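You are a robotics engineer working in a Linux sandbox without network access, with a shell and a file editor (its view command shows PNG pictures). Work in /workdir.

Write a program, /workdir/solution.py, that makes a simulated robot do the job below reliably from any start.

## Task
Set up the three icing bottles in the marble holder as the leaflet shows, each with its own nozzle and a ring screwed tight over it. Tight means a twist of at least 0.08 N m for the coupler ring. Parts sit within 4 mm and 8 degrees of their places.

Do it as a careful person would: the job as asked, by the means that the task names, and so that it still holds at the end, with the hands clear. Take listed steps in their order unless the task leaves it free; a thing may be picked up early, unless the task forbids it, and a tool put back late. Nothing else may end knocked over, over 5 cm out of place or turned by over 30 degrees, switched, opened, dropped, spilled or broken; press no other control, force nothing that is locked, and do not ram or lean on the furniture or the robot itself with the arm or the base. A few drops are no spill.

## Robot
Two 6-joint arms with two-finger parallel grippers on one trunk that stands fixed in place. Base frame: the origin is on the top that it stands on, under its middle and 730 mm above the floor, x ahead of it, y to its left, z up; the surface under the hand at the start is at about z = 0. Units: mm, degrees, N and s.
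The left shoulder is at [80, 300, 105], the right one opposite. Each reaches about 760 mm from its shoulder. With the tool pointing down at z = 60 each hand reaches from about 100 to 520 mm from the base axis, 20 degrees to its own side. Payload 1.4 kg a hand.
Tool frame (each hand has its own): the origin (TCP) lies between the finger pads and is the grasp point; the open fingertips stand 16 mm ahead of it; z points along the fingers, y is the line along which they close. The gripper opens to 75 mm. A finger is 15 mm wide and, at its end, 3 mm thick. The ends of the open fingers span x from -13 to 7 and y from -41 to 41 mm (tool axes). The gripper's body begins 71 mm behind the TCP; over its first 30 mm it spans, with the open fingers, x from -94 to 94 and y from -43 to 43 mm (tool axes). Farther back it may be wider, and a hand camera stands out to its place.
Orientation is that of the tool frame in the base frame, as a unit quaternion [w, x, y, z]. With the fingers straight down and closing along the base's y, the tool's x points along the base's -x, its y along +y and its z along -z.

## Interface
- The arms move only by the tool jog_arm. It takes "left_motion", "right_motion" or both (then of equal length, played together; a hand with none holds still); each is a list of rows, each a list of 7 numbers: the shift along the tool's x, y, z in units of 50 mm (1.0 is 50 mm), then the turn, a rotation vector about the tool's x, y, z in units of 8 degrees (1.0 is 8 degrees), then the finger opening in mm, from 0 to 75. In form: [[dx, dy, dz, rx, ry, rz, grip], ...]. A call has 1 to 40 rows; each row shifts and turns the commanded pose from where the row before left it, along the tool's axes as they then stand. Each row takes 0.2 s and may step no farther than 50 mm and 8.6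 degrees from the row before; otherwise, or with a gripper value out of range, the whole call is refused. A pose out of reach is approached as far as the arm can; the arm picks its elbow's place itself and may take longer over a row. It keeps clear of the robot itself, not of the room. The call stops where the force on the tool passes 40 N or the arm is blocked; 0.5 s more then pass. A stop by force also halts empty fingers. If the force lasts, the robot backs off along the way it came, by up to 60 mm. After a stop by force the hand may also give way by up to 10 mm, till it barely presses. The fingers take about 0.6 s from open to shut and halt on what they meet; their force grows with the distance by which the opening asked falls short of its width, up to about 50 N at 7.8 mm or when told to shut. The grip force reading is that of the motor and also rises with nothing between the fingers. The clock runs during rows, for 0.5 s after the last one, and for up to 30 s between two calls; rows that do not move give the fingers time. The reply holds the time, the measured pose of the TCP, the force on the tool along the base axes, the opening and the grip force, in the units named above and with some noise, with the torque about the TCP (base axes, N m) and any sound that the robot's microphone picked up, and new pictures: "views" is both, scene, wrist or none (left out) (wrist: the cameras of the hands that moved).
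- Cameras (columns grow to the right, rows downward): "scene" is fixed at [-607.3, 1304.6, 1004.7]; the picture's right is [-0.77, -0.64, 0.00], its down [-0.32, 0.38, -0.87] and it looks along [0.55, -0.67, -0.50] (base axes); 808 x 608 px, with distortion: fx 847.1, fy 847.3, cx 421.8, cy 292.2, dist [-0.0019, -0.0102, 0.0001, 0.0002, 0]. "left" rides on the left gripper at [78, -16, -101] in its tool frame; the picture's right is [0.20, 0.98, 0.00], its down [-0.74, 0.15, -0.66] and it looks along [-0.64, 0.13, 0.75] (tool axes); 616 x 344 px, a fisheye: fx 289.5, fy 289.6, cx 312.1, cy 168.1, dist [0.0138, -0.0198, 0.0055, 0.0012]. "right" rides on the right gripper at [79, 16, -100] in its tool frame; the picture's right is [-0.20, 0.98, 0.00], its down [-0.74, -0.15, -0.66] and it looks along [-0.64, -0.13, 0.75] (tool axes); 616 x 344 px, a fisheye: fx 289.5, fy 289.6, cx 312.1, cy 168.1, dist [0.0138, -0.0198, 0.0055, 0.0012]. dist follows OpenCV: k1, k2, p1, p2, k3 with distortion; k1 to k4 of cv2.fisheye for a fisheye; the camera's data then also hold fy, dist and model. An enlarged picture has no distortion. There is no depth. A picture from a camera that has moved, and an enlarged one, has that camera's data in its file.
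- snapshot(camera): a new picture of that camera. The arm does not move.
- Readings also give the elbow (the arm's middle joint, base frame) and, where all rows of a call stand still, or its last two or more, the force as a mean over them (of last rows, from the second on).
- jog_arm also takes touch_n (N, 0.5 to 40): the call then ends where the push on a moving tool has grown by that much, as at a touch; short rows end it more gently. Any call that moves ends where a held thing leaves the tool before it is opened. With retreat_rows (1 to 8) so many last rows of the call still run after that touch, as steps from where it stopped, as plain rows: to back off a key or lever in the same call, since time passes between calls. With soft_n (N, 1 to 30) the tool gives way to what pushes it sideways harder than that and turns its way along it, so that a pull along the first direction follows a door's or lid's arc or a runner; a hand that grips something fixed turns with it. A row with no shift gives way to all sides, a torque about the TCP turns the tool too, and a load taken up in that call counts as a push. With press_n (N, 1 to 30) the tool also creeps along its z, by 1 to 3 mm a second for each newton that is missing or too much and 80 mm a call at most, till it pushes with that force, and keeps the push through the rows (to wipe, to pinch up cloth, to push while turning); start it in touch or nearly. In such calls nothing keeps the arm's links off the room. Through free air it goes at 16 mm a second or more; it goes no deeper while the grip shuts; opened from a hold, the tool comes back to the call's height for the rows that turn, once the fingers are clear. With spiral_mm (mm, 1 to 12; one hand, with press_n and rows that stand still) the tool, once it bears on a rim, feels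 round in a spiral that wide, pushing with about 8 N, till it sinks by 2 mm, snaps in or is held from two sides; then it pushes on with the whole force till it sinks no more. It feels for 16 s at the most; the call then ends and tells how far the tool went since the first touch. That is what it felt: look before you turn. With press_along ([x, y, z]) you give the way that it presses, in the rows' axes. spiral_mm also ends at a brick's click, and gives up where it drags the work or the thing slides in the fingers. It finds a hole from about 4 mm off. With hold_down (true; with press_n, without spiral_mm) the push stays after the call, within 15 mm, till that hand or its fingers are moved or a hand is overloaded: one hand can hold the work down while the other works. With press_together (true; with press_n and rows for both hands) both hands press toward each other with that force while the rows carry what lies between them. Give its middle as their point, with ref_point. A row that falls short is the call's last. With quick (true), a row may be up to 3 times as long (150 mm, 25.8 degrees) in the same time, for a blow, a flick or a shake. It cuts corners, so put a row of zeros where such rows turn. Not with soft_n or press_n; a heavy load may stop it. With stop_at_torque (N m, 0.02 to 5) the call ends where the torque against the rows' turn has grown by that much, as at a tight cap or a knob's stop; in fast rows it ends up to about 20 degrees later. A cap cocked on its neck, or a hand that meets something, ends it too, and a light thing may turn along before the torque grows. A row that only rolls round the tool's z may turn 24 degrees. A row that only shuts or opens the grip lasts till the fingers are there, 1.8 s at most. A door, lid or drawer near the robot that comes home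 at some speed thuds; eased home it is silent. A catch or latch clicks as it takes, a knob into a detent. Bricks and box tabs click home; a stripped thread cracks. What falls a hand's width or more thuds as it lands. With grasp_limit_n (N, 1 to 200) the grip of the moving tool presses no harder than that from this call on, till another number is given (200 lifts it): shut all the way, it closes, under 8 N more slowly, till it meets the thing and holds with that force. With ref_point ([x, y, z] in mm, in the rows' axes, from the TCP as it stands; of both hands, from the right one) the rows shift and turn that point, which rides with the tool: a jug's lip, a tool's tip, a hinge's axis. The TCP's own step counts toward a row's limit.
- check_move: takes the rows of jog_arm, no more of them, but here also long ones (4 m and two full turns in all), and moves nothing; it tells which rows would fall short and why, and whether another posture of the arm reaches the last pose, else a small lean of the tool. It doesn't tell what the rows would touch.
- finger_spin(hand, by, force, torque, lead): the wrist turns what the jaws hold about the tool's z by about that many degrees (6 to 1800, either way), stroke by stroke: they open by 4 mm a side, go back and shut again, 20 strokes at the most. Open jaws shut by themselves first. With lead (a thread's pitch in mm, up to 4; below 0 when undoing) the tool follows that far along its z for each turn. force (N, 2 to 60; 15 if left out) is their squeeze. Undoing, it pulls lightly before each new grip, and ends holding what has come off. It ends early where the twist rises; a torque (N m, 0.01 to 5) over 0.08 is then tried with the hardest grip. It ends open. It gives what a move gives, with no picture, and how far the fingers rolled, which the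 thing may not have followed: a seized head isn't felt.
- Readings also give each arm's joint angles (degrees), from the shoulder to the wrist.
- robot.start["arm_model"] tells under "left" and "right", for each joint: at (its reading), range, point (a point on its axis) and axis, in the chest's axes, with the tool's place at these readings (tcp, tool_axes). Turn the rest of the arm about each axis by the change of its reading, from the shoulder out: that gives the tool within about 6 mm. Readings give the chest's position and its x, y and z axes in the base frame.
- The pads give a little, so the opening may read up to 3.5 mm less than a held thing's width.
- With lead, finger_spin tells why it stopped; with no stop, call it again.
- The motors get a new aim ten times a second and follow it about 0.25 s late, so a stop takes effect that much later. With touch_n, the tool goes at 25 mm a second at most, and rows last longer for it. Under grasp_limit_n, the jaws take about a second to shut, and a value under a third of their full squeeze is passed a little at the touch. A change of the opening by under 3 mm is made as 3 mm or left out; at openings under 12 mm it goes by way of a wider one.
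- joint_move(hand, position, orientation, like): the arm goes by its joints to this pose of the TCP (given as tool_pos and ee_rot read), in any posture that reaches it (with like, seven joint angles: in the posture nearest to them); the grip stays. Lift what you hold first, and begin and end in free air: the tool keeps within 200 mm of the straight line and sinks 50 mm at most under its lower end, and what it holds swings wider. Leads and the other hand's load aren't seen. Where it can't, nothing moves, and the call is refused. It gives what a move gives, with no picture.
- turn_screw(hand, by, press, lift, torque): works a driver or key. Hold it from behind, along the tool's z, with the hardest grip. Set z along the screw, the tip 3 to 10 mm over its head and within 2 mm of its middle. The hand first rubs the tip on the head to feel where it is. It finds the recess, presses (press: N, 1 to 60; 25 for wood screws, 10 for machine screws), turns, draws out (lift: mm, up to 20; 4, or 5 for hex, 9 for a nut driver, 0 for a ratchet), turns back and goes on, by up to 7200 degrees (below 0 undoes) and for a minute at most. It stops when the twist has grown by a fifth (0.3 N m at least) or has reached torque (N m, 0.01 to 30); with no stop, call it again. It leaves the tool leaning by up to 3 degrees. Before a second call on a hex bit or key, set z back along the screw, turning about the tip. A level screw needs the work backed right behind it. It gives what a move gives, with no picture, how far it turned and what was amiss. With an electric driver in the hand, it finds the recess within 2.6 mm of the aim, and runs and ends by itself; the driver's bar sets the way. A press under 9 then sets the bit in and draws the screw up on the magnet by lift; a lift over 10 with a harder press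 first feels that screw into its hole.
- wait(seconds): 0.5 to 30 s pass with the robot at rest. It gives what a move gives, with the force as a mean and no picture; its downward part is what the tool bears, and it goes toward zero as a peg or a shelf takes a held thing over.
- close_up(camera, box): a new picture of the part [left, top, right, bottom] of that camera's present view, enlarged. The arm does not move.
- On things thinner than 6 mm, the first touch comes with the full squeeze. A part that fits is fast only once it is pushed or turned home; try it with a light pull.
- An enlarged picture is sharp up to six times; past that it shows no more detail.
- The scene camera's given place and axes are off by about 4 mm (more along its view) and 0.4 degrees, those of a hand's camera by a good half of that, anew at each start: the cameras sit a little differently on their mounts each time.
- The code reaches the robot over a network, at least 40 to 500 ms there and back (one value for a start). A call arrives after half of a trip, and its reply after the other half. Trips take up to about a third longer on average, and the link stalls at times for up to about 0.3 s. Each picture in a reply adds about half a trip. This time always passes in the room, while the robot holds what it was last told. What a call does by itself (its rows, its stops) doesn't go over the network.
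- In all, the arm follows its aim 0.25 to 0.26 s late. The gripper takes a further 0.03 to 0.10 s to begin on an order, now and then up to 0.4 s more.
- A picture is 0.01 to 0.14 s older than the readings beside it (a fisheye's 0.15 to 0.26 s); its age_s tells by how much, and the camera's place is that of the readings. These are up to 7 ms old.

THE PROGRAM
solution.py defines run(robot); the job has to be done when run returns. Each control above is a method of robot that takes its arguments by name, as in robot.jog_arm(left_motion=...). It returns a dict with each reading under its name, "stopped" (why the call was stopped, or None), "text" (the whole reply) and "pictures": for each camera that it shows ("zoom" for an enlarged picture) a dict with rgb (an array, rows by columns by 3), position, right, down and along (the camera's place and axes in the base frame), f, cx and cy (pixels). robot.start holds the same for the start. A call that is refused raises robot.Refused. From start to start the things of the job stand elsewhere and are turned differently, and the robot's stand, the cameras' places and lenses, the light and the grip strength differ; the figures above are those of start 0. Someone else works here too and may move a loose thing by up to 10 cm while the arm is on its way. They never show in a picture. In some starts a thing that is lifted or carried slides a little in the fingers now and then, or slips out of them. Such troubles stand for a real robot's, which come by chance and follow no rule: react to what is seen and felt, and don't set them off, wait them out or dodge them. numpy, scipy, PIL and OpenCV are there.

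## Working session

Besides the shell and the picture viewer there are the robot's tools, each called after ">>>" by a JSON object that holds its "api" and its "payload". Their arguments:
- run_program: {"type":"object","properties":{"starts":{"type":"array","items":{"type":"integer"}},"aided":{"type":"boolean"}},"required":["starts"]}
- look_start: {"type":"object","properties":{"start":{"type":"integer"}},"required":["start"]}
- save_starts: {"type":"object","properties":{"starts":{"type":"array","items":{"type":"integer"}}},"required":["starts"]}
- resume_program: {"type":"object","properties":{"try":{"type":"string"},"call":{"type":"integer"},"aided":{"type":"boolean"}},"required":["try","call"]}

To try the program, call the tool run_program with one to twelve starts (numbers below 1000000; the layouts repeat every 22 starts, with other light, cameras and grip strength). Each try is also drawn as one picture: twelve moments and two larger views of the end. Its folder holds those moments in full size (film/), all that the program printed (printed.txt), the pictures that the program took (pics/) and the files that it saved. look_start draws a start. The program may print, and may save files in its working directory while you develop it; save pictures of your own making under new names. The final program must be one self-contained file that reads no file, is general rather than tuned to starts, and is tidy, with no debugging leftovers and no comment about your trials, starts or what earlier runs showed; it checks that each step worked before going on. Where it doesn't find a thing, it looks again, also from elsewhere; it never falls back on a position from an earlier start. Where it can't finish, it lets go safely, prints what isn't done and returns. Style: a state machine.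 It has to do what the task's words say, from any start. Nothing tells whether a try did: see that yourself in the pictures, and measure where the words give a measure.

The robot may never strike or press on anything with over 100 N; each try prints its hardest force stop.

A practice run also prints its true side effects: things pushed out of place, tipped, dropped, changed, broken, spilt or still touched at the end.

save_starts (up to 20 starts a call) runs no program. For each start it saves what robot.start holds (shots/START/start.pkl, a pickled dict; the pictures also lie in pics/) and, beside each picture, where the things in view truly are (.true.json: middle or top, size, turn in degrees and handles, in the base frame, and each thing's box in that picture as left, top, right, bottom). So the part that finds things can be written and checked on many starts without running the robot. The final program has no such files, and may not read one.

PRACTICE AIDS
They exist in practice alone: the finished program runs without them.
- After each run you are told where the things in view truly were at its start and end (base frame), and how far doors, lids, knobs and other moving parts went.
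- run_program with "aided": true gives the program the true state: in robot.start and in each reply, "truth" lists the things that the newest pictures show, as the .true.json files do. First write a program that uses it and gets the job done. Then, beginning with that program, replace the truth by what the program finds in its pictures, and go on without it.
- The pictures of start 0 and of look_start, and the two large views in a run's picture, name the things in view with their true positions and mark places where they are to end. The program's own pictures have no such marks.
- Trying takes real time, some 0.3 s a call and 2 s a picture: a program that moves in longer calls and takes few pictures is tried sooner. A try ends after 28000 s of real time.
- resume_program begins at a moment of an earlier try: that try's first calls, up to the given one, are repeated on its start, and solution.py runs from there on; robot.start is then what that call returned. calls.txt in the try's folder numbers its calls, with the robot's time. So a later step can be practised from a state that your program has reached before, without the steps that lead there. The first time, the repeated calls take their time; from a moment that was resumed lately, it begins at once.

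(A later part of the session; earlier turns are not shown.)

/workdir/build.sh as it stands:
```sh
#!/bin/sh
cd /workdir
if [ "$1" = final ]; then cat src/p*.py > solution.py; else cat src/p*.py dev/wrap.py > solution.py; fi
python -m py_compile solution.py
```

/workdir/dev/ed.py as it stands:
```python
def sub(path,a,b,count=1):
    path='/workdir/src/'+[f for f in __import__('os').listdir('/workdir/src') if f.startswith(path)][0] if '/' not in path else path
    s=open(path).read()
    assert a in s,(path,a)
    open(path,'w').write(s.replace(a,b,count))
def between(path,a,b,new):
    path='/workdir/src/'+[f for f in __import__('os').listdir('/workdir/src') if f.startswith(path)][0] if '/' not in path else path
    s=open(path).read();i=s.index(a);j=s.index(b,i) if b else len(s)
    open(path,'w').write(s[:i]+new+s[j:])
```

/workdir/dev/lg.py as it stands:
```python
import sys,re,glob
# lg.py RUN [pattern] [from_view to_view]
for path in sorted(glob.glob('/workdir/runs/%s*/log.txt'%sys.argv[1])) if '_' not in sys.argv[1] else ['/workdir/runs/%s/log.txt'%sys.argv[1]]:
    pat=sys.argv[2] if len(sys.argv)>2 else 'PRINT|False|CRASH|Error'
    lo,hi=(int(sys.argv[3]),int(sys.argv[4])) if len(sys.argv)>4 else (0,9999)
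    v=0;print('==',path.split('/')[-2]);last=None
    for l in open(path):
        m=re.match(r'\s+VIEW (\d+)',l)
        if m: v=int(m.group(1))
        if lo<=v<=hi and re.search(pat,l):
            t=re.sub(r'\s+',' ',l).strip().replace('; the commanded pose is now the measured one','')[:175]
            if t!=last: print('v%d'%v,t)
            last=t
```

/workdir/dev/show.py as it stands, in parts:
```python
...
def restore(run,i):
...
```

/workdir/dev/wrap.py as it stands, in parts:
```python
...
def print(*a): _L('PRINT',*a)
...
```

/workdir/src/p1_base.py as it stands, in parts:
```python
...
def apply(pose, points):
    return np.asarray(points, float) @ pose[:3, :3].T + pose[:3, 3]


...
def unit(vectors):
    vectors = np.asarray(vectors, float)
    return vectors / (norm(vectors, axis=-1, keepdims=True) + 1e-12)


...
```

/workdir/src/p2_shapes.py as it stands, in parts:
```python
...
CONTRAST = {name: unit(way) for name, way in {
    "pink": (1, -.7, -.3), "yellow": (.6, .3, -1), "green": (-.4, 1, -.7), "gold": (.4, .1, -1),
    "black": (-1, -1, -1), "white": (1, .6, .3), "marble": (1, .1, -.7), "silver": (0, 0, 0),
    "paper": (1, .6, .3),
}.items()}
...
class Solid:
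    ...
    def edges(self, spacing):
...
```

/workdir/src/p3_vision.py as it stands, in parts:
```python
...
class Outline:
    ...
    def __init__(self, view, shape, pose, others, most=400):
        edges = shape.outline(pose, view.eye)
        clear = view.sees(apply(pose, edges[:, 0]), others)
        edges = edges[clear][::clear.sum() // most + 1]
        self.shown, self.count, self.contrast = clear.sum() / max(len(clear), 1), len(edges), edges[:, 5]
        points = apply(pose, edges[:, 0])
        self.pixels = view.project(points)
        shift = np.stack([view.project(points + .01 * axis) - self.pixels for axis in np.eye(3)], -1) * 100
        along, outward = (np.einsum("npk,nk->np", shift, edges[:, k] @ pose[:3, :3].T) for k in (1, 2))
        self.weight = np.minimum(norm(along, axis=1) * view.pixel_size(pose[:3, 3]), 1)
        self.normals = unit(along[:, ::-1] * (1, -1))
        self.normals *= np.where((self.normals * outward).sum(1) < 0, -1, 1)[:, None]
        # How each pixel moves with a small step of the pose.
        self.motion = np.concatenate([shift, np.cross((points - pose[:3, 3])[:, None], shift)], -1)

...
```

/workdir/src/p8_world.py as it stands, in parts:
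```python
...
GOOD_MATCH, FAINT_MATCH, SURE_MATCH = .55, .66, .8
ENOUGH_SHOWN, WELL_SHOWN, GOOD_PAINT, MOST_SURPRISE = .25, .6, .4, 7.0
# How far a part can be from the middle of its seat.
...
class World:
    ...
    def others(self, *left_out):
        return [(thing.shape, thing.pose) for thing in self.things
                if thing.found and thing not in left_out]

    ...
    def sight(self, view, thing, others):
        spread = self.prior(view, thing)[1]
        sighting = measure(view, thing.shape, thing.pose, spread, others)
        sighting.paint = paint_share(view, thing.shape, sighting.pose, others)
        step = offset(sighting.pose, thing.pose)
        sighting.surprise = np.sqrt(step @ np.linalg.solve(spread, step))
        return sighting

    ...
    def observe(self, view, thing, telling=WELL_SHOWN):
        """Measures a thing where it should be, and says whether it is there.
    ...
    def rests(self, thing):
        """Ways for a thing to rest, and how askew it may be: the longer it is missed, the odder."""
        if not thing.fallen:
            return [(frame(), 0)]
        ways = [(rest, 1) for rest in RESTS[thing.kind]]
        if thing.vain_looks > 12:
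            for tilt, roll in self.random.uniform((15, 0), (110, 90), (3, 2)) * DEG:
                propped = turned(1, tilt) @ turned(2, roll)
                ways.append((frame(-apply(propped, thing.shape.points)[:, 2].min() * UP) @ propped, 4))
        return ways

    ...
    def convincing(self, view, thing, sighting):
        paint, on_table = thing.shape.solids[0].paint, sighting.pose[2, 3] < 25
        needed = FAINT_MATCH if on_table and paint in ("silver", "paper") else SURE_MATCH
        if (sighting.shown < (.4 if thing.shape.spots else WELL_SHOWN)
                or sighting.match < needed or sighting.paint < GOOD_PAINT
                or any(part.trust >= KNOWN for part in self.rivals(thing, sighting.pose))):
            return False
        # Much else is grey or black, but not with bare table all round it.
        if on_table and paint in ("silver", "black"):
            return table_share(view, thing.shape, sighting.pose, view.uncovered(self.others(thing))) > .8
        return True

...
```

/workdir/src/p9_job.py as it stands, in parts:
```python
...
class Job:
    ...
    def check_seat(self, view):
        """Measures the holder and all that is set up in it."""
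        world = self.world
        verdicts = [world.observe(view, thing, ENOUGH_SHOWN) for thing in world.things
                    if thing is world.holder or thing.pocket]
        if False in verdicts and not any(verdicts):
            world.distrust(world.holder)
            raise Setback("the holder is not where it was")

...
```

>>> {"api": "run_program", "payload": {"starts": [84,86,87,88,89,90,91,92,93,94,95,96], "aided": true}}

```text
start 84: the program ran to its end; ended at 842 s after 371 calls; force stops 0; side effects: none; picture: runs/029_start84/film.png
truly, at the start (base frame, mm): marble bottle holder middle [377.0, 233.0, 19.0], turned -98.0 degrees; pink icing bottle middle [263.0, 477.0, 56.0], turned 165.0 degrees; silver star nozzle middle [441.0, -236.0, 21.0], turned 164.0 degrees; yellow icing bottle middle [507.0, 515.0, 56.0], turned 135.0 degrees; black round nozzle middle [400.0, 41.0, 21.0], turned 11.0 degrees; green icing bottle middle [488.0, 189.0, 56.0], turned -163.0 degrees; gold fluted nozzle middle [526.0, -170.0, 21.0], turned -151.0 degrees; coupler ring middle [223.0, 9.0, 9.0], turned 7.0 degrees; coupler ring middle [357.0, -49.0, 9.0], turned -170.0 degrees; coupler ring middle [533.0, 43.0, 9.0], turned 118.0 degrees; leaflet middle [708.0, 315.0, 133.0], turned -95.0 degrees
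truly, at the end (base frame, mm): marble bottle holder middle [378.0, 233.0, 19.0], turned -98.0 degrees; pink icing bottle middle [394.0, 322.0, 66.0], turned 79.0 degrees; silver star nozzle middle [394.0, 322.0, 133.0], turned -125.0 degrees; yellow icing bottle middle [382.0, 233.0, 66.0], turned 79.0 degrees; black round nozzle middle [382.0, 233.0, 133.0], turned 49.0 degrees; green icing bottle middle [369.0, 144.0, 66.0], turned 169.0 degrees; gold fluted nozzle middle [369.0, 144.0, 133.0], turned -106.0 degrees; coupler ring middle [394.0, 322.0, 109.0], turned 79.0 degrees; coupler ring middle [369.0, 144.0, 109.0], turned -146.0 degrees; coupler ring middle [382.0, 233.0, 109.0], turned 139.0 degrees
tight 3 setbacks 0

start 86: the program ran to its end; ended at 984 s after 387 calls; force stops 0; side effects: none; picture: runs/029_start86/film.png
truly, at the start (base frame, mm): marble bottle holder middle [327.0, 210.0, 19.0], turned -60.0 degrees; pink icing bottle middle [479.0, 433.0, 56.0], turned 22.0 degrees; silver star nozzle middle [404.0, -227.0, 21.0], turned -40.0 degrees; yellow icing bottle middle [408.0, 577.0, 56.0], turned -72.0 degrees; black round nozzle middle [397.0, 34.0, 21.0], turned 91.0 degrees; green icing bottle middle [384.0, 655.0, 56.0], turned -95.0 degrees; gold fluted nozzle middle [512.0, -174.0, 21.0], turned 128.0 degrees; coupler ring middle [440.0, -54.0, 9.0], turned 126.0 degrees; coupler ring middle [521.0, -18.0, 9.0], turned -21.0 degrees; coupler ring middle [260.0, 1.0, 9.0], turned 112.0 degrees
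truly, at the end (base frame, mm): marble bottle holder middle [327.0, 210.0, 19.0], turned -60.0 degrees; pink icing bottle middle [286.0, 290.0, 66.0], turned 27.0 degrees; silver star nozzle middle [286.0, 290.0, 133.0], turned 18.0 degrees; yellow icing bottle middle [331.0, 212.0, 66.0], turned -153.0 degrees; black round nozzle middle [331.0, 211.0, 133.0], turned 120.0 degrees; green icing bottle middle [376.0, 134.0, 66.0], turned 116.0 degrees; gold fluted nozzle middle [375.0, 134.0, 133.0], turned 169.0 degrees; coupler ring middle [331.0, 212.0, 109.0], turned 146.0 degrees; coupler ring middle [286.0, 290.0, 109.0], turned 12.0 degrees; coupler ring middle [376.0, 134.0, 109.0], turned 126.0 degrees
tight 3 setbacks 0

start 87: the program ran to its end; ended at 1026 s after 418 calls; force stops 0; side effects: none; picture: runs/029_start87/film.png
truly, at the start (base frame, mm): marble bottle holder middle [412.0, -24.0, 19.0], turned -179.0 degrees; pink icing bottle middle [657.0, -99.0, 56.0], turned -100.0 degrees; silver star nozzle middle [293.0, 124.0, 21.0], turned 156.0 degrees; yellow icing bottle middle [783.0, -98.0, 56.0], turned 81.0 degrees; black round nozzle middle [382.0, 127.0, 21.0], turned 22.0 degrees; green icing bottle middle [492.0, -155.0, 56.0], turned -78.0 degrees; gold fluted nozzle middle [224.0, -130.0, 21.0], turned -153.0 degrees; coupler ring middle [177.0, 159.0, 9.0], turned 108.0 degrees; coupler ring middle [316.0, -160.0, 9.0], turned 7.0 degrees; coupler ring middle [68.0, -159.0, 9.0], turned 169.0 degrees; leaflet middle [529.0, -326.0, 133.0], turned -172.0 degrees
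truly, at the end (base frame, mm): marble bottle holder middle [412.0, -24.0, 19.0], turned -179.0 degrees; pink icing bottle middle [502.0, -26.0, 66.0], turned -92.0 degrees; silver star nozzle middle [503.0, -26.0, 133.0], turned 116.0 degrees; yellow icing bottle middle [412.0, -28.0, 66.0], turned 88.0 degrees; black round nozzle middle [412.0, -28.0, 133.0], turned -6.0 degrees; green icing bottle middle [322.0, -30.0, 66.0], turned -92.0 degrees; gold fluted nozzle middle [322.0, -30.0, 133.0], turned -155.0 degrees; coupler ring middle [502.0, -26.0, 109.0], turned 59.0 degrees; coupler ring middle [412.0, -28.0, 109.0], turned 44.0 degrees; coupler ring middle [322.0, -30.0, 109.0], turned -136.0 degrees; leaflet middle [529.0, -326.0, 133.0], turned -172.0 degrees
tight 3 setbacks 0

start 88: the program ran to its end; ended at 4133 s after 948 calls; force stops 0; side effects: ib nozzle silver on the floor; picture: runs/029_start88/film.png
truly, at the start (base frame, mm): marble bottle holder middle [402.0, 199.0, 19.0], turned 83.0 degrees; pink icing bottle middle [437.0, 427.0, 56.0], turned 89.0 degrees; silver star nozzle middle [179.0, 89.0, 21.0], turned -159.0 degrees; yellow icing bottle middle [308.0, 479.0, 56.0], turned 177.0 degrees; black round nozzle middle [360.0, -147.0, 21.0], turned 172.0 degrees; green icing bottle middle [519.0, 168.0, 56.0], turned -110.0 degrees; gold fluted nozzle middle [352.0, -212.0, 21.0], turned -168.0 degrees; coupler ring middle [537.0, 255.0, 9.0], turned 123.0 degrees; coupler ring middle [593.0, -68.0, 9.0], turned 19.0 degrees; coupler ring middle [312.0, -2.0, 9.0], turned -138.0 degrees; leaflet middle [737.0, 292.0, 133.0], turned -89.0 degrees
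truly, at the end (base frame, mm): marble bottle holder middle [402.0, 199.0, 19.0], turned 83.0 degrees; pink icing bottle middle [387.0, 110.0, 66.0], turned 83.0 degrees; yellow icing bottle middle [397.0, 200.0, 66.0], turned 172.0 degrees; black round nozzle middle [397.0, 199.0, 133.0], turned -150.0 degrees; green icing bottle middle [409.0, 289.0, 66.0], turned -97.0 degrees; gold fluted nozzle middle [409.0, 289.0, 133.0], turned -122.0 degrees; coupler ring middle [593.0, -68.0, 9.0], turned 19.0 degrees; coupler ring middle [312.0, -2.0, 9.0], turned -138.0 degrees
tight 0 setbacks 16

start 89: the program ran to its end; ended at 815 s after 367 calls; force stops 0; side effects: none; picture: runs/029_start89/film.png
truly, at the start (base frame, mm): marble bottle holder middle [355.0, 266.0, 19.0], turned -76.0 degrees; pink icing bottle middle [309.0, 466.0, 56.0], turned -125.0 degrees; silver star nozzle middle [266.0, -126.0, 21.0], turned 152.0 degrees; yellow icing bottle middle [581.0, 401.0, 56.0], turned -81.0 degrees; black round nozzle middle [421.0, -263.0, 21.0], turned 7.0 degrees; green icing bottle middle [515.0, 141.0, 56.0], turned -154.0 degrees; gold fluted nozzle middle [325.0, 24.0, 21.0], turned -12.0 degrees; coupler ring middle [571.0, -296.0, 9.0], turned -169.0 degrees; coupler ring middle [511.0, -86.0, 9.0], turned 136.0 degrees; coupler ring middle [441.0, -77.0, 9.0], turned -177.0 degrees; leaflet middle [685.0, 13.0, 133.0], turned -86.0 degrees
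truly, at the end (base frame, mm): marble bottle holder middle [355.0, 266.0, 19.0], turned -76.0 degrees; pink icing bottle middle [338.0, 354.0, 66.0], turned -170.0 degrees; silver star nozzle middle [338.0, 355.0, 133.0], turned -128.0 degrees; yellow icing bottle middle [358.0, 267.0, 66.0], turned -80.0 degrees; black round nozzle middle [358.0, 267.0, 133.0], turned 61.0 degrees; green icing bottle middle [380.0, 179.0, 66.0], turned -80.0 degrees; gold fluted nozzle middle [380.0, 179.0, 133.0], turned 11.0 degrees; coupler ring middle [338.0, 354.0, 109.0], turned -65.0 degrees; coupler ring middle [358.0, 267.0, 109.0], turned 175.0 degrees; coupler ring middle [380.0, 179.0, 109.0], turned -154.0 degrees
tight 3 setbacks 0

start 90: the program ran to its end; ended at 923 s after 414 calls; force stops 0; side effects: none; picture: runs/029_start90/film.png
truly, at the start (base frame, mm): marble bottle holder middle [340.0, 176.0, 19.0], turned 130.0 degrees; pink icing bottle middle [581.0, 294.0, 56.0], turned -16.0 degrees; silver star nozzle middle [135.0, -99.0, 21.0], turned -97.0 degrees; yellow icing bottle middle [521.0, 402.0, 56.0], turned 62.0 degrees; black round nozzle middle [247.0, 52.0, 21.0], turned -164.0 degrees; green icing bottle middle [751.0, 213.0, 56.0], turned 179.0 degrees; gold fluted nozzle middle [238.0, -64.0, 21.0], turned 52.0 degrees; coupler ring middle [350.0, 0.0, 9.0], turned 155.0 degrees; coupler ring middle [172.0, -54.0, 9.0], turned 114.0 degrees; coupler ring middle [350.0, -139.0, 9.0], turned 63.0 degrees; leaflet middle [506.0, -208.0, 133.0], turned -136.0 degrees
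truly, at the end (base frame, mm): marble bottle holder middle [340.0, 176.0, 19.0], turned 130.0 degrees; pink icing bottle middle [395.0, 104.0, 66.0], turned -53.0 degrees; silver star nozzle middle [395.0, 105.0, 133.0], turned -36.0 degrees; yellow icing bottle middle [337.0, 173.0, 66.0], turned 37.0 degrees; black round nozzle middle [336.0, 173.0, 133.0], turned -138.0 degrees; green icing bottle middle [278.0, 242.0, 66.0], turned 127.0 degrees; gold fluted nozzle middle [278.0, 242.0, 133.0], turned 95.0 degrees; coupler ring middle [395.0, 104.0, 109.0], turned 158.0 degrees; coupler ring middle [337.0, 173.0, 109.0], turned 157.0 degrees; coupler ring middle [278.0, 242.0, 109.0], turned 117.0 degrees; leaflet middle [506.0, -208.0, 133.0], turned -136.0 degrees
tight 3 setbacks 0

start 91: the program ran to its end; ended at 826 s after 360 calls; force stops 0; side effects: none; picture: runs/029_start91/film.png
truly, at the start (base frame, mm): marble bottle holder middle [298.0, 51.0, 19.0], turned -43.0 degrees; pink icing bottle middle [641.0, 208.0, 56.0], turned -136.0 degrees; silver star nozzle middle [128.0, 72.0, 21.0], turned -74.0 degrees; yellow icing bottle middle [434.0, 219.0, 56.0], turned 139.0 degrees; green icing bottle middle [476.0, 113.0, 56.0], turned 131.0 degrees; gold fluted nozzle middle [331.0, -150.0, 21.0], turned 138.0 degrees; coupler ring middle [88.0, -39.0, 9.0], turned 179.0 degrees; coupler ring middle [229.0, -133.0, 9.0], turned -119.0 degrees; coupler ring middle [244.0, -57.0, 9.0], turned -132.0 degrees; leaflet middle [609.0, -61.0, 133.0], turned -141.0 degrees
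truly, at the end (base frame, mm): marble bottle holder middle [298.0, 51.0, 19.0], turned -43.0 degrees; pink icing bottle middle [235.0, 116.0, 66.0], turned -136.0 degrees; silver star nozzle middle [235.0, 115.0, 133.0], turned -46.0 degrees; yellow icing bottle middle [301.0, 54.0, 66.0], turned 134.0 degrees; black round nozzle middle [301.0, 54.0, 133.0], turned -38.0 degrees; green icing bottle middle [367.0, -7.0, 66.0], turned 134.0 degrees; gold fluted nozzle middle [367.0, -7.0, 133.0], turned 122.0 degrees; coupler ring middle [235.0, 116.0, 109.0], turned 89.0 degrees; coupler ring middle [367.0, -7.0, 109.0], turned -121.0 degrees; coupler ring middle [301.0, 54.0, 109.0], turned -121.0 degrees
tight 3 setbacks 0

start 92: the program ran to its end; ended at 939 s after 391 calls; force stops 0; side effects: none; picture: runs/029_start92/film.png
truly, at the start (base frame, mm): marble bottle holder middle [381.0, 84.0, 19.0], turned -42.0 degrees; pink icing bottle middle [646.0, 405.0, 56.0], turned 148.0 degrees; silver star nozzle middle [410.0, -65.0, 21.0], turned 36.0 degrees; yellow icing bottle middle [704.0, 217.0, 56.0], turned -84.0 degrees; black round nozzle middle [442.0, 230.0, 21.0], turned 47.0 degrees; green icing bottle middle [610.0, 310.0, 56.0], turned -151.0 degrees; gold fluted nozzle middle [313.0, -81.0, 21.0], turned 2.0 degrees; coupler ring middle [486.0, 167.0, 9.0], turned 106.0 degrees; coupler ring middle [147.0, -200.0, 9.0], turned -38.0 degrees; coupler ring middle [251.0, 78.0, 9.0], turned -13.0 degrees; leaflet middle [630.0, -102.0, 133.0], turned -122.0 degrees
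truly, at the end (base frame, mm): marble bottle holder middle [381.0, 84.0, 19.0], turned -42.0 degrees; pink icing bottle middle [316.0, 147.0, 66.0], turned 135.0 degrees; silver star nozzle middle [317.0, 147.0, 133.0], turned 63.0 degrees; yellow icing bottle middle [383.0, 87.0, 66.0], turned -133.0 degrees; black round nozzle middle [383.0, 87.0, 133.0], turned 29.0 degrees; green icing bottle middle [450.0, 27.0, 66.0], turned 134.0 degrees; gold fluted nozzle middle [450.0, 27.0, 133.0], turned 27.0 degrees; coupler ring middle [450.0, 27.0, 109.0], turned 105.0 degrees; coupler ring middle [383.0, 87.0, 109.0], turned -28.0 degrees; coupler ring middle [316.0, 147.0, 109.0], turned 59.0 degrees
tight 3 setbacks 0

start 93: the program ran to its end; ended at 968 s after 371 calls; force stops 0; side effects: none; picture: runs/029_start93/film.png
truly, at the start (base frame, mm): marble bottle holder middle [310.0, 210.0, 19.0], turned 158.0 degrees; pink icing bottle middle [279.0, 363.0, 56.0], turned -111.0 degrees; silver star nozzle middle [383.0, -265.0, 21.0], turned -4.0 degrees; yellow icing bottle middle [488.0, 417.0, 56.0], turned -160.0 degrees; black round nozzle middle [515.0, -99.0, 21.0], turned 165.0 degrees; green icing bottle middle [256.0, 532.0, 56.0], turned 137.0 degrees; gold fluted nozzle middle [420.0, 40.0, 21.0], turned 155.0 degrees; coupler ring middle [407.0, -154.0, 9.0], turned 162.0 degrees; coupler ring middle [448.0, -24.0, 9.0], turned -89.0 degrees; coupler ring middle [248.0, 60.0, 9.0], turned -41.0 degrees; leaflet middle [723.0, 3.0, 133.0], turned -77.0 degrees
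truly, at the end (base frame, mm): marble bottle holder middle [310.0, 210.0, 19.0], turned 158.0 degrees; pink icing bottle middle [392.0, 172.0, 66.0], turned -116.0 degrees; silver star nozzle middle [392.0, 172.0, 133.0], turned 52.0 degrees; yellow icing bottle middle [309.0, 206.0, 66.0], turned 158.0 degrees; black round nozzle middle [309.0, 206.0, 133.0], turned 173.0 degrees; green icing bottle middle [226.0, 241.0, 66.0], turned 64.0 degrees; gold fluted nozzle middle [226.0, 241.0, 133.0], turned 162.0 degrees; coupler ring middle [226.0, 241.0, 109.0], turned -160.0 degrees; coupler ring middle [392.0, 172.0, 109.0], turned -71.0 degrees; coupler ring middle [309.0, 206.0, 109.0], turned -8.0 degrees
tight 3 setbacks 0

start 94: the program ran to its end; ended at 970 s after 432 calls; force stops 0; side effects: none; picture: runs/029_start94/film.png
truly, at the start (base frame, mm): marble bottle holder middle [360.0, 174.0, 19.0], turned 71.0 degrees; pink icing bottle middle [422.0, 494.0, 56.0], turned -145.0 degrees; silver star nozzle middle [426.0, -131.0, 21.0], turned -148.0 degrees; yellow icing bottle middle [380.0, 397.0, 56.0], turned 157.0 degrees; black round nozzle middle [483.0, 102.0, 21.0], turned -41.0 degrees; green icing bottle middle [558.0, 351.0, 56.0], turned -57.0 degrees; gold fluted nozzle middle [339.0, -242.0, 21.0], turned -177.0 degrees; coupler ring middle [360.0, -42.0, 9.0], turned -3.0 degrees; coupler ring middle [456.0, -195.0, 9.0], turned -36.0 degrees; coupler ring middle [304.0, -86.0, 9.0], turned -164.0 degrees; leaflet middle [741.0, 81.0, 133.0], turned -93.0 degrees
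truly, at the end (base frame, mm): marble bottle holder middle [360.0, 174.0, 19.0], turned 71.0 degrees; pink icing bottle middle [326.0, 90.0, 66.0], turned 157.0 degrees; silver star nozzle middle [326.0, 90.0, 133.0], turned -126.0 degrees; yellow icing bottle middle [356.0, 175.0, 66.0], turned 158.0 degrees; black round nozzle middle [356.0, 175.0, 133.0], turned -3.0 degrees; green icing bottle middle [386.0, 260.0, 66.0], turned 157.0 degrees; gold fluted nozzle middle [385.0, 260.0, 133.0], turned -134.0 degrees; coupler ring middle [326.0, 90.0, 109.0], turned 0.0 degrees; coupler ring middle [356.0, 175.0, 109.0], turned 7.0 degrees; coupler ring middle [386.0, 260.0, 109.0], turned -118.0 degrees
tight 3 setbacks 0

start 95: the program ran to its end; ended at 963 s after 375 calls; force stops 0; side effects: none; picture: runs/029_start95/film.png
truly, at the start (base frame, mm): marble bottle holder middle [441.0, 92.0, 19.0], turned -132.0 degrees; pink icing bottle middle [402.0, 232.0, 56.0], turned -5.0 degrees; silver star nozzle middle [336.0, 267.0, 21.0], turned -11.0 degrees; yellow icing bottle middle [622.0, 105.0, 56.0], turned -83.0 degrees; black round nozzle middle [442.0, -51.0, 21.0], turned -56.0 degrees; green icing bottle middle [559.0, 363.0, 56.0], turned 83.0 degrees; gold fluted nozzle middle [259.0, -31.0, 21.0], turned 136.0 degrees; coupler ring middle [324.0, -50.0, 9.0], turned 150.0 degrees; coupler ring middle [288.0, -248.0, 9.0], turned -153.0 degrees; coupler ring middle [172.0, 3.0, 9.0], turned 3.0 degrees; leaflet middle [731.0, -33.0, 133.0], turned -136.0 degrees
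truly, at the end (base frame, mm): marble bottle holder middle [441.0, 92.0, 19.0], turned -132.0 degrees; pink icing bottle middle [503.0, 157.0, 66.0], turned -45.0 degrees; silver star nozzle middle [503.0, 157.0, 133.0], turned -19.0 degrees; yellow icing bottle middle [444.0, 90.0, 66.0], turned -135.0 degrees; black round nozzle middle [444.0, 89.0, 133.0], turned -57.0 degrees; green icing bottle middle [384.0, 23.0, 66.0], turned 45.0 degrees; gold fluted nozzle middle [383.0, 23.0, 133.0], turned 123.0 degrees; coupler ring middle [384.0, 23.0, 109.0], turned 150.0 degrees; coupler ring middle [444.0, 90.0, 109.0], turned -120.0 degrees; coupler ring middle [503.0, 157.0, 109.0], turned 45.0 degrees
tight 3 setbacks 0

start 96: the program ran to its end; ended at 907 s after 390 calls; force stops 0; side effects: none; picture: runs/029_start96/film.png
truly, at the start (base frame, mm): marble bottle holder middle [496.0, 223.0, 19.0], turned -164.0 degrees; pink icing bottle middle [418.0, 522.0, 56.0], turned 54.0 degrees; silver star nozzle middle [474.0, -76.0, 21.0], turned -23.0 degrees; yellow icing bottle middle [622.0, 481.0, 56.0], turned -36.0 degrees; black round nozzle middle [509.0, -261.0, 21.0], turned 47.0 degrees; green icing bottle middle [292.0, 386.0, 56.0], turned -152.0 degrees; gold fluted nozzle middle [375.0, -182.0, 21.0], turned -150.0 degrees; coupler ring middle [371.0, 86.0, 9.0], turned 132.0 degrees; coupler ring middle [485.0, 98.0, 9.0], turned 39.0 degrees; coupler ring middle [448.0, -140.0, 9.0], turned 43.0 degrees
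truly, at the end (base frame, mm): marble bottle holder middle [496.0, 223.0, 19.0], turned -164.0 degrees; pink icing bottle middle [583.0, 245.0, 66.0], turned 13.0 degrees; silver star nozzle middle [584.0, 245.0, 133.0], turned 17.0 degrees; yellow icing bottle middle [497.0, 219.0, 66.0], turned -77.0 degrees; black round nozzle middle [497.0, 220.0, 133.0], turned 131.0 degrees; green icing bottle middle [411.0, 194.0, 66.0], turned -167.0 degrees; gold fluted nozzle middle [411.0, 194.0, 133.0], turned -110.0 degrees; coupler ring middle [497.0, 219.0, 109.0], turned 162.0 degrees; coupler ring middle [583.0, 245.0, 109.0], turned 43.0 degrees; coupler ring middle [411.0, 194.0, 109.0], turned 73.0 degrees
tight 3 setbacks 0
```

```bash
cd /workdir/dev; python lg.py 029 'PRINT|CRASH|Error' | cut -c1-150 | uniq -f1 | head -60
```

```text
== 029_start84
== 029_start86
v73 PRINT Setback in carry: the left arm was stopped: stopped in row 5 (left hand): the held thing left the tool
== 029_start87
== 029_start88
v34 PRINT Setback in grasp: the left arm was stopped: stopped in row 6 (left hand): the held thing left the tool
v58 PRINT Setback in carry: the holder is not where it was
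v81 PRINT Setback in carry: the right arm was stopped: stopped in row 6 (right hand): the held thing left the tool
v101 PRINT Setback in search: not found: silver nozzle
v193 PRINT Setback in search: not found: ring
v224 PRINT Setback in choose: no hand can bring the silver nozzle to its place
v256 PRINT Setback in search: not found: silver nozzle
v258 PRINT Setback in choose: no hand can bring the silver nozzle to its place
v278 PRINT Setback in search: not found: silver nozzle
v300 PRINT Setback in choose: no hand can bring the silver nozzle to its place
v329 PRINT Setback in search: not found: silver nozzle
v341 PRINT Setback in choose: no hand can bring the silver nozzle to its place
v371 PRINT Setback in search: not found: ring, silver nozzle
v371 PRINT Not done, pink: its nozzle is not on, its ring is not on
v371 PRINT Not done, yellow: its ring is not on
v371 PRINT Not done, green: its ring is not on
== 029_start89
== 029_start90
v27 PRINT Setback in carry: the left arm was stopped: stopped in row 9 (left hand): the held thing left the tool
== 029_start91
== 029_start92
== 029_start93
== 029_start94
v28 PRINT Setback in carry: the left arm was stopped: stopped in row 8 (left hand): the held thing left the tool
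== 029_start95
== 029_start96
```

```bash
cd /workdir/dev && export OMP_NUM_THREADS=1 && python lg.py 029_start88 'STATE (carry|approach)|PRINT|OBS' 58 58 | cut -c1-130; python lg.py 029_start88 'STATE (carry|approach)' 59 78 | cut -c1-130; python lg.py 029_start88 'STATE|PRINT|#|silver' 80 82 | cut -c1-130; rm -f ../out/a.png; python show.py 029_start88 58 81
```

```text
== 029_start88
v58 OBS silver nozzle H False m0.71 s0.82 p0.37 z1.2 d131 [20.2 3.1 1. ] y0 lean 2/1
v58 OBS pink bottle P False m0.51 s0.32 p1.00 z1.1 d131 [16. -0.3 -0.2] y-1 lean 0/0
v58 OBS yellow bottle P None m0.70 s0.11 p1.00 z0.2 d193 [17.5 -0.8 -0.2] y1 lean 0/0
v58 PRINT Setback in carry: the holder is not where it was
== 029_start88
v63 STATE carry call 179 cpu 86 silver nozzle right tilt 90 w23 cost 2.6 -> pink [402.8 109.8 111.8]
v66 STATE carry call 189 cpu 91 silver nozzle right tilt 90 w23 cost 2.6 -> pink [402.8 109.8 111.8]
v70 STATE carry call 201 cpu 97 silver nozzle right tilt 90 w23 cost 2.6 -> pink [402.8 109.6 111.8]
v75 STATE carry call 216 cpu 108 silver nozzle right tilt 90 w23 cost 2.6 -> pink [402.6 109.2 111.7]
v78 STATE carry call 225 cpu 115 silver nozzle right tilt 89 w23 cost 2.6 -> pink [402.6 109.1 111.7]
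== 029_start88
v80 #232 665s r 7rows [382.7, 103.2, 198.9] F [-0.1, 0.0, -0.6] Tz 0.0 gap 23.0
v80 STATE search call 232 cpu 119
v80 #233 671s r 25rows [215.6, -392.8, 295.3] F [-0.2, 0.9, -0.2] Tz 0.02 gap 23.0
v80 #234 675s l 15rows [329.2, 339.2, 204.7] F [-0.4, 0.3, 0.4] Tz -0.06 gap 48.4
v80 #235 676s l 1rows [329.2, 339.2, 204.8] F [0.1, 1.0, -1.4] Tz -0.01 gap 48.4
v81 STATE choose call 235 cpu 120
v81 STATE replan call 235 cpu 120
v81 STATE carry call 235 cpu 121 silver nozzle right tilt 90 w23 cost 2.6 -> pink [402.6 109.1 111.7]
v81 #236 682s l 15rows [215.8, 386.2, 287.5] F [-0.5, 0.1, -0.7] Tz 0.0 gap 48.4
v81 #237 684s r 27rows [368.9, -351.2, 289.0] F [-1.0, -1.1, 0.9] Tz 0.04 gap 8.5 STOP stopped in row 6 (right hand): the held thi
v81 PRINT Setback in carry: the right arm was stopped: stopped in row 6 (right hand): the held thing left the tool
v81 STATE recover call 237 cpu 121
v81 #238 686s l 3rows [215.7, 386.4, 287.5] F [1.0, 0.3, 0.2] Tz -0.03 gap 48.4 SOUND thud
v81 #239 687s r 3rows [368.8, -351.4, 289.0] F [-0.5, 1.1, -0.7] Tz 0.02 gap 0.0
v81 #240 689s r 4rows [368.8, -351.4, 289.0] F [0.3, -0.7, -0.3] Tz 0.02 gap 47.9
v81 STATE search call 240 cpu 121
v81 #241 692s r 9rows [235.4, -485.0, 232.3] F [0.1, 0.6, -0.9] Tz 0.01 gap 47.9
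v81 #242 693s r 1rows [235.7, -484.8, 232.3] F [0.8, 0.9, -0.3] Tz 0.0 gap 47.9
v82 #243 698s r 10rows [216.5, -393.3, 287.7] F [0.7, -0.3, -0.5] Tz -0.05 gap 47.9
v82 #244 704s l 23rows [241.2, -121.0, 204.2] F [-0.1, 2.4, -1.3] Tz -0.02 gap 48.4
v82 #245 705s l 1rows [241.3, -120.9, 204.3] F [-0.4, 0.6, 0.6] Tz 0.0 gap 48.4
```

View /workdir/out/a.png

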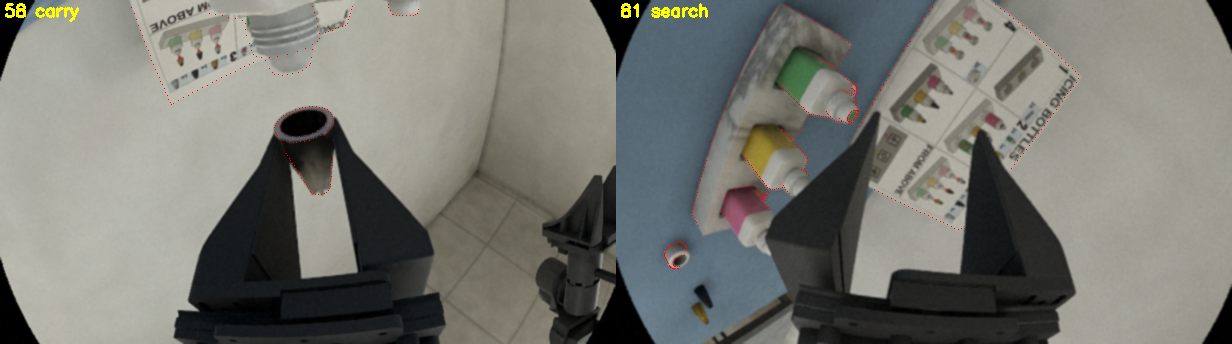

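```bash
cd /workdir/dev && export OMP_NUM_THREADS=1 && python lg.py 029_start88 'FOUND' 82 400 | cut -c1-75 | head -24; cat > t9.py <<'EOF'
from show import *
for run,i in [('029_start88',58),('029_start88',64),('029_start88',79),('020_start19',72),('020_start19',84),('020_start19',95),('020_start19',113)]:
    w,v,d=restore(run,i)
    print(run,i,[(t.name,round(s.match,2).item(),round(s.shown,2).item()) for t in w.things if t.pocket or t is w.holder for s in [w.sight(v,t,w.others(t))] if s.shown>.2])
EOF
python t9.py; python - <<'EOF'
from ed import *
sub('p3','''        self.shown, self.count, self.contrast = clear.sum() / max(len(clear), 1), len(edges), edges[:, 5]
        points = apply(pose, edges[:, 0])
''','''        self.shown, self.count = clear.sum() / max(len(clear), 1), len(edges)
        points = apply(pose, edges[:, 0])
        # White stands out from the table; against the room behind it may as well look dark.
        pale = (edges[:, 5] == CONTRAST["white"]).all(1) & (unit(points - view.eye)[:, 2] > -.3)
        self.contrast = edges[:, 5] * ~pale[:, None]
''')
EOF
echo; python t9.py
```

```text
== 029_start88
v84 FOUND silver nozzle m0.67 s0.58 [ 9.6 -75.7 13.8] [-456.5 426.3 729.7] 
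v91 FOUND silver nozzle m0.84 s0.94 [386. 277.4 37.9] [-99.5 766.5 778.6] y
v96 FOUND silver nozzle m0.68 s1.00 [361.7 250.9 22.3] [-125.2 719.5 741.8]
v104 FOUND silver nozzle m0.65 s1.00 [ 226.8 -344. 5.5] [-250.2 159.3 740.1
v108 FOUND silver nozzle m0.75 s0.89 [595.2 -75.8 11.6] [107.1 427.4 745.9]
v112 FOUND silver nozzle m0.63 s0.85 [426. 51.4 49.8] [-57.5 524.2 783. ] y
v117 FOUND silver nozzle m0.79 s0.76 [435.5 81.9 40. ] [-55.5 566.5 778.5] 
v124 FOUND silver nozzle m0.85 s0.92 [596.7 -83.4 9.5] [ 97.8 410.2 741.2] 
v129 FOUND silver nozzle m0.74 s0.69 [408.5 137.3 47.6] [-85.8 638.9 779.2]
v133 FOUND silver nozzle m0.68 s0.74 [373.6 83.3 40.8] [-121.9 580.9 774.4]
v134 FOUND silver nozzle m0.84 s0.31 [607.4 -84.4 10.6] [125.2 425.5 732.4]
v137 FOUND ring m1.00 s0.70 [606.8 -73.3 -0.4] [13.8 -5.2 -0.4] y0 lean 0/0
v137 FOUND silver nozzle m0.79 s0.75 [505.2 334.2 45.2] [ 23.8 807.7 779.3]
v139 FOUND silver nozzle m0.63 s0.60 [651.4 364.8 4.7] [189.4 854.5 731. ] 
v146 FOUND silver nozzle m0.76 s1.00 [398.7 40.3 42.7] [-96. 521.4 777.5] y
v147 FOUND silver nozzle m0.64 s1.00 [649.6 74.2 13.7] [171.9 583.3 729.5] 
v154 FOUND silver nozzle m0.73 s0.59 [ 446.9 -113.5 7.5] ?
v156 FOUND silver nozzle m0.47 s0.61 [640.5 63.4 8.5] ?
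v159 FOUND silver nozzle m0.76 s0.76 [372.6 77.1 40.6] ?
v161 FOUND silver nozzle m0.42 s1.00 [616.9 343.2 8.2] ?
v162 FOUND silver nozzle m0.73 s0.81 [469. 318.2 49. ] ?
v166 FOUND silver nozzle m0.80 s0.44 [333.1 -8.8 13. ] ?
v189 FOUND ring m0.84 s0.60 [-68.7 426.1 0. ] [-382.2 431. -0.6] y0 lean 21
029_start88 58 [('pink bottle', 0.51, 0.32)]
029_start88 64 [('pink bottle', 0.55, 0.33)]
029_start88 79 [('pink bottle', 0.44, 0.31)]
020_start19 72 [('pink bottle', 0.71, 0.5), ('yellow bottle', 0.49, 0.4), ('gold nozzle', 0.96, 0.55)]
020_start19 84 [('pink bottle', 0.69, 0.5), ('yellow bottle', 0.35, 0.35), ('gold nozzle', 0.97, 0.5)]
020_start19 95 [('pink bottle', 0.62, 0.34), ('yellow bottle', 0.51, 0.38), ('green bottle', 0.74, 0.37), ('gold nozzle', 0.94, 0.49)]
020_start19 113 [('pink bottle', 0.61, 0.46), ('yellow bottle', 0.63, 0.5), ('green bottle', 0.82, 0.4), ('gold nozzle', 1.0, 0.41)]

029_start88 58 [('pink bottle', 0.66, 0.33)]
029_start88 64 [('pink bottle', 0.73, 0.33)]
029_start88 79 [('pink bottle', 0.66, 0.33)]
020_start19 72 [('pink bottle', 0.82, 0.5), ('yellow bottle', 0.69, 0.4), ('gold nozzle', 0.96, 0.55)]
020_start19 84 [('pink bottle', 0.86, 0.5), ('yellow bottle', 0.66, 0.39), ('gold nozzle', 0.97, 0.5)]
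020_start19 95 [('pink bottle', 0.83, 0.34), ('yellow bottle', 0.6, 0.38), ('green bottle', 0.77, 0.37), ('gold nozzle', 0.94, 0.49)]
020_start19 113 [('pink bottle', 0.75, 0.47), ('yellow bottle', 0.79, 0.5), ('green bottle', 0.86, 0.4), ('gold nozzle', 1.0, 0.41)]
```

```bash
cd /workdir/dev && export OMP_NUM_THREADS=1 && python - <<'EOF'
from ed import *
sub('p9','''        verdicts = [world.observe(view, thing, ENOUGH_SHOWN) for thing in world.things
                    if thing is world.holder or thing.pocket]
''','''        verdicts = [world.observe(view, world.holder, ENOUGH_SHOWN)]
        verdicts += [world.observe(view, part, FAIRLY_SHOWN) for part in world.parts if part.pocket]
''')
sub('p8','''ENOUGH_SHOWN, WELL_SHOWN, GOOD_PAINT, MOST_SURPRISE = .25, .6, .4, 7.0''','''ENOUGH_SHOWN, FAIRLY_SHOWN, WELL_SHOWN = .25, .4, .6
GOOD_PAINT, MOST_SURPRISE = .4, 7.0''')
sub('p8','(.4 if thing.shape.spots else WELL_SHOWN)','(FAIRLY_SHOWN if thing.shape.spots else WELL_SHOWN)')
sub('p8','''        if thing.vain_looks > 12:
''','''        # A small outline fits too much else when it may lie at any angle, so that comes last.
        if thing.vain_looks > (12 if thing.kind == "bottle" else 100):
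''')
EOF
cd .. && ./build.sh
```

```text
(no output)
```

>>> {"api": "run_program", "payload": {"starts": [88,97,98,99,100,101], "aided": true}}

```text
start 88: the program ran to its end; ended at 1087 s after 431 calls; force stops 0; side effects: none; picture: runs/030_start88/film.png
truly, at the start (base frame, mm): marble bottle holder middle [402.0, 199.0, 19.0], turned 83.0 degrees; pink icing bottle middle [437.0, 427.0, 56.0], turned 89.0 degrees; silver star nozzle middle [179.0, 89.0, 21.0], turned -159.0 degrees; yellow icing bottle middle [308.0, 479.0, 56.0], turned 177.0 degrees; black round nozzle middle [360.0, -147.0, 21.0], turned 172.0 degrees; green icing bottle middle [519.0, 168.0, 56.0], turned -110.0 degrees; gold fluted nozzle middle [352.0, -212.0, 21.0], turned -168.0 degrees; coupler ring middle [537.0, 255.0, 9.0], turned 123.0 degrees; coupler ring middle [593.0, -68.0, 9.0], turned 19.0 degrees; coupler ring middle [312.0, -2.0, 9.0], turned -138.0 degrees; leaflet middle [737.0, 292.0, 133.0], turned -89.0 degrees
truly, at the end (base frame, mm): marble bottle holder middle [402.0, 199.0, 19.0], turned 83.0 degrees; pink icing bottle middle [387.0, 110.0, 66.0], turned 169.0 degrees; silver star nozzle middle [387.0, 110.0, 133.0], turned -123.0 degrees; yellow icing bottle middle [398.0, 199.0, 66.0], turned 169.0 degrees; black round nozzle middle [397.0, 199.0, 133.0], turned -156.0 degrees; green icing bottle middle [409.0, 289.0, 66.0], turned -100.0 degrees; gold fluted nozzle middle [409.0, 289.0, 133.0], turned -134.0 degrees; coupler ring middle [398.0, 199.0, 109.0], turned 155.0 degrees; coupler ring middle [409.0, 289.0, 109.0], turned 36.0 degrees; coupler ring middle [387.0, 110.0, 109.0], turned -116.0 degrees
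tight 3 setbacks 0

start 97: the program ran to its end; ended at 753 s after 332 calls; force stops 0; side effects: none; picture: runs/030_start97/film.png
truly, at the start (base frame, mm): marble bottle holder middle [269.0, 141.0, 19.0], turned 152.0 degrees; pink icing bottle middle [307.0, 590.0, 56.0], turned 104.0 degrees; silver star nozzle middle [387.0, -167.0, 21.0], turned 76.0 degrees; yellow icing bottle middle [358.0, 333.0, 56.0], turned 105.0 degrees; black round nozzle middle [467.0, 90.0, 21.0], turned -10.0 degrees; green icing bottle middle [440.0, 415.0, 56.0], turned -85.0 degrees; gold fluted nozzle middle [495.0, -14.0, 21.0], turned -90.0 degrees; coupler ring middle [275.0, -53.0, 9.0], turned -171.0 degrees; coupler ring middle [381.0, -36.0, 9.0], turned 30.0 degrees; coupler ring middle [498.0, 174.0, 9.0], turned -13.0 degrees; leaflet middle [725.0, 236.0, 133.0], turned -101.0 degrees
truly, at the end (base frame, mm): marble bottle holder middle [269.0, 141.0, 19.0], turned 152.0 degrees; pink icing bottle middle [346.0, 95.0, 66.0], turned 58.0 degrees; silver star nozzle middle [347.0, 95.0, 133.0], turned 101.0 degrees; yellow icing bottle middle [267.0, 138.0, 66.0], turned 58.0 degrees; black round nozzle middle [267.0, 138.0, 133.0], turned -15.0 degrees; green icing bottle middle [188.0, 181.0, 66.0], turned -122.0 degrees; gold fluted nozzle middle [188.0, 180.0, 133.0], turned -105.0 degrees; coupler ring middle [267.0, 138.0, 109.0], turned -158.0 degrees; coupler ring middle [188.0, 181.0, 109.0], turned 19.0 degrees; coupler ring middle [346.0, 95.0, 109.0], turned -32.0 degrees
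tight 3 setbacks 0

start 98: the program ran to its end; ended at 898 s after 418 calls; force stops 0; side effects: none; picture: runs/030_start98/film.png
truly, at the start (base frame, mm): marble bottle holder middle [456.0, -180.0, 19.0], turned 49.0 degrees; pink icing bottle middle [739.0, -38.0, 56.0], turned 123.0 degrees; silver star nozzle middle [256.0, -16.0, 21.0], turned -28.0 degrees; yellow icing bottle middle [720.0, -322.0, 56.0], turned -112.0 degrees; black round nozzle middle [156.0, -45.0, 21.0], turned -99.0 degrees; green icing bottle middle [506.0, 16.0, 56.0], turned 113.0 degrees; gold fluted nozzle middle [238.0, -234.0, 21.0], turned -131.0 degrees; coupler ring middle [164.0, -110.0, 9.0], turned 42.0 degrees; coupler ring middle [359.0, 12.0, 9.0], turned -49.0 degrees; coupler ring middle [-2.0, -117.0, 9.0], turned 143.0 degrees; leaflet middle [400.0, -451.0, 133.0], turned 177.0 degrees
truly, at the end (base frame, mm): marble bottle holder middle [456.0, -179.0, 19.0], turned 49.0 degrees; pink icing bottle middle [395.0, -245.0, 66.0], turned 136.0 degrees; silver star nozzle middle [394.0, -245.0, 133.0], turned -74.0 degrees; yellow icing bottle middle [453.0, -177.0, 66.0], turned -44.0 degrees; black round nozzle middle [453.0, -177.0, 133.0], turned -156.0 degrees; green icing bottle middle [512.0, -109.0, 66.0], turned 136.0 degrees; gold fluted nozzle middle [512.0, -109.0, 133.0], turned -114.0 degrees; coupler ring middle [453.0, -177.0, 109.0], turned 0.0 degrees; coupler ring middle [512.0, -109.0, 109.0], turned -74.0 degrees; coupler ring middle [395.0, -245.0, 109.0], turned 60.0 degrees; leaflet middle [400.0, -451.0, 133.0], turned 177.0 degrees
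tight 3 setbacks 0

start 99: the program ran to its end; ended at 851 s after 349 calls; force stops 0; side effects: none; picture: runs/030_start99/film.png
truly, at the start (base frame, mm): marble bottle holder middle [376.0, 125.0, 19.0], turned -135.0 degrees; pink icing bottle middle [446.0, 329.0, 56.0], turned 51.0 degrees; silver star nozzle middle [326.0, -128.0, 21.0], turned -128.0 degrees; yellow icing bottle middle [533.0, 138.0, 56.0], turned -112.0 degrees; black round nozzle middle [194.0, -37.0, 21.0], turned -13.0 degrees; green icing bottle middle [500.0, 44.0, 56.0], turned 29.0 degrees; gold fluted nozzle middle [113.0, -115.0, 21.0], turned -28.0 degrees; coupler ring middle [320.0, 218.0, 9.0], turned 180.0 degrees; coupler ring middle [378.0, -14.0, 9.0], turned 133.0 degrees; coupler ring middle [438.0, -44.0, 9.0], turned 41.0 degrees; leaflet middle [614.0, -159.0, 133.0], turned -142.0 degrees
truly, at the end (base frame, mm): marble bottle holder middle [376.0, 125.0, 19.0], turned -135.0 degrees; pink icing bottle middle [442.0, 186.0, 66.0], turned 41.0 degrees; silver star nozzle middle [442.0, 186.0, 133.0], turned -86.0 degrees; yellow icing bottle middle [378.0, 122.0, 66.0], turned -138.0 degrees; black round nozzle middle [378.0, 122.0, 133.0], turned 26.0 degrees; green icing bottle middle [315.0, 58.0, 66.0], turned 41.0 degrees; gold fluted nozzle middle [315.0, 59.0, 133.0], turned 21.0 degrees; coupler ring middle [378.0, 122.0, 109.0], turned 146.0 degrees; coupler ring middle [315.0, 58.0, 109.0], turned 102.0 degrees; coupler ring middle [442.0, 186.0, 109.0], turned 42.0 degrees
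tight 3 setbacks 0

start 100: the program ran to its end; ended at 914 s after 394 calls; force stops 0; side effects: none; picture: runs/030_start100/film.png
truly, at the start (base frame, mm): marble bottle holder middle [335.0, 163.0, 19.0], turned 7.0 degrees; pink icing bottle middle [400.0, 421.0, 56.0], turned 1.0 degrees; silver star nozzle middle [463.0, 58.0, 21.0], turned 42.0 degrees; yellow icing bottle middle [126.0, 501.0, 56.0], turned 43.0 degrees; black round nozzle middle [413.0, -119.0, 21.0], turned -17.0 degrees; green icing bottle middle [440.0, 323.0, 56.0], turned -149.0 degrees; gold fluted nozzle middle [465.0, -106.0, 21.0], turned -167.0 degrees; coupler ring middle [468.0, -189.0, 9.0], turned 87.0 degrees; coupler ring middle [384.0, 42.0, 9.0], turned -112.0 degrees; leaflet middle [660.0, 210.0, 133.0], turned -89.0 degrees
truly, at the end (base frame, mm): marble bottle holder middle [335.0, 163.0, 19.0], turned 7.0 degrees; pink icing bottle middle [245.0, 156.0, 66.0], turned -86.0 degrees; silver star nozzle middle [245.0, 156.0, 133.0], turned 19.0 degrees; yellow icing bottle middle [334.0, 167.0, 66.0], turned 4.0 degrees; black round nozzle middle [334.0, 167.0, 133.0], turned -1.0 degrees; green icing bottle middle [423.0, 179.0, 66.0], turned -176.0 degrees; gold fluted nozzle middle [424.0, 179.0, 133.0], turned -178.0 degrees; coupler ring middle [245.0, 156.0, 109.0], turned 138.0 degrees; coupler ring middle [423.0, 179.0, 109.0], turned -100.0 degrees; coupler ring middle [334.0, 167.0, 109.0], turned 80.0 degrees
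tight 3 setbacks 0

start 101: the program ran to its end; ended at 1101 s after 453 calls; force stops 0; side effects: none; picture: runs/030_start101/film.png
truly, at the start (base frame, mm): marble bottle holder middle [483.0, -17.0, 19.0], turned -145.0 degrees; pink icing bottle middle [629.0, 173.0, 56.0], turned -57.0 degrees; silver star nozzle middle [197.0, -57.0, 21.0], turned -167.0 degrees; yellow icing bottle middle [544.0, 395.0, 56.0], turned -110.0 degrees; black round nozzle middle [271.0, -47.0, 21.0], turned 46.0 degrees; green icing bottle middle [463.0, 168.0, 56.0], turned 117.0 degrees; gold fluted nozzle middle [446.0, 95.0, 21.0], turned -67.0 degrees; coupler ring middle [138.0, -29.0, 9.0], turned -21.0 degrees; coupler ring middle [150.0, -145.0, 9.0], turned 179.0 degrees; coupler ring middle [351.0, 199.0, 9.0], turned 51.0 degrees; leaflet middle [661.0, -141.0, 133.0], turned -139.0 degrees
truly, at the end (base frame, mm): marble bottle holder middle [483.0, -17.0, 19.0], turned -145.0 degrees; pink icing bottle middle [559.0, 32.0, 66.0], turned -58.0 degrees; silver star nozzle middle [559.0, 32.0, 133.0], turned -111.0 degrees; yellow icing bottle middle [485.0, -20.0, 66.0], turned -148.0 degrees; black round nozzle middle [485.0, -20.0, 133.0], turned 34.0 degrees; green icing bottle middle [412.0, -72.0, 66.0], turned 32.0 degrees; gold fluted nozzle middle [412.0, -72.0, 133.0], turned -78.0 degrees; coupler ring middle [485.0, -20.0, 109.0], turned -58.0 degrees; coupler ring middle [412.0, -72.0, 109.0], turned -178.0 degrees; coupler ring middle [559.0, 32.0, 109.0], turned 47.0 degrees
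tight 3 setbacks 0
```

```bash
cd /workdir/dev; python lg.py 030 'PRINT|CRASH|Error' | cut -c1-150 | uniq -c -f1 | head -40
```

```text
      1 == 030_start100
      1 v34 PRINT Setback in carry: the left arm was stopped: stopped in row 4 (left hand): the held thing left the tool
      1 == 030_start101
      1 v45 PRINT Setback in approach: the silver nozzle is not where it was
      1 == 030_start88
      1 v27 PRINT Setback in carry: the left arm was stopped: stopped in row 6 (left hand): the held thing left the tool
      1 v43 PRINT Setback in grasp: the left arm was stopped: stopped in row 6 (left hand): the held thing left the tool
      1 == 030_start97
      1 == 030_start98
      1 v77 PRINT Setback in verify: the ring does not sit in its place
      1 == 030_start99
```

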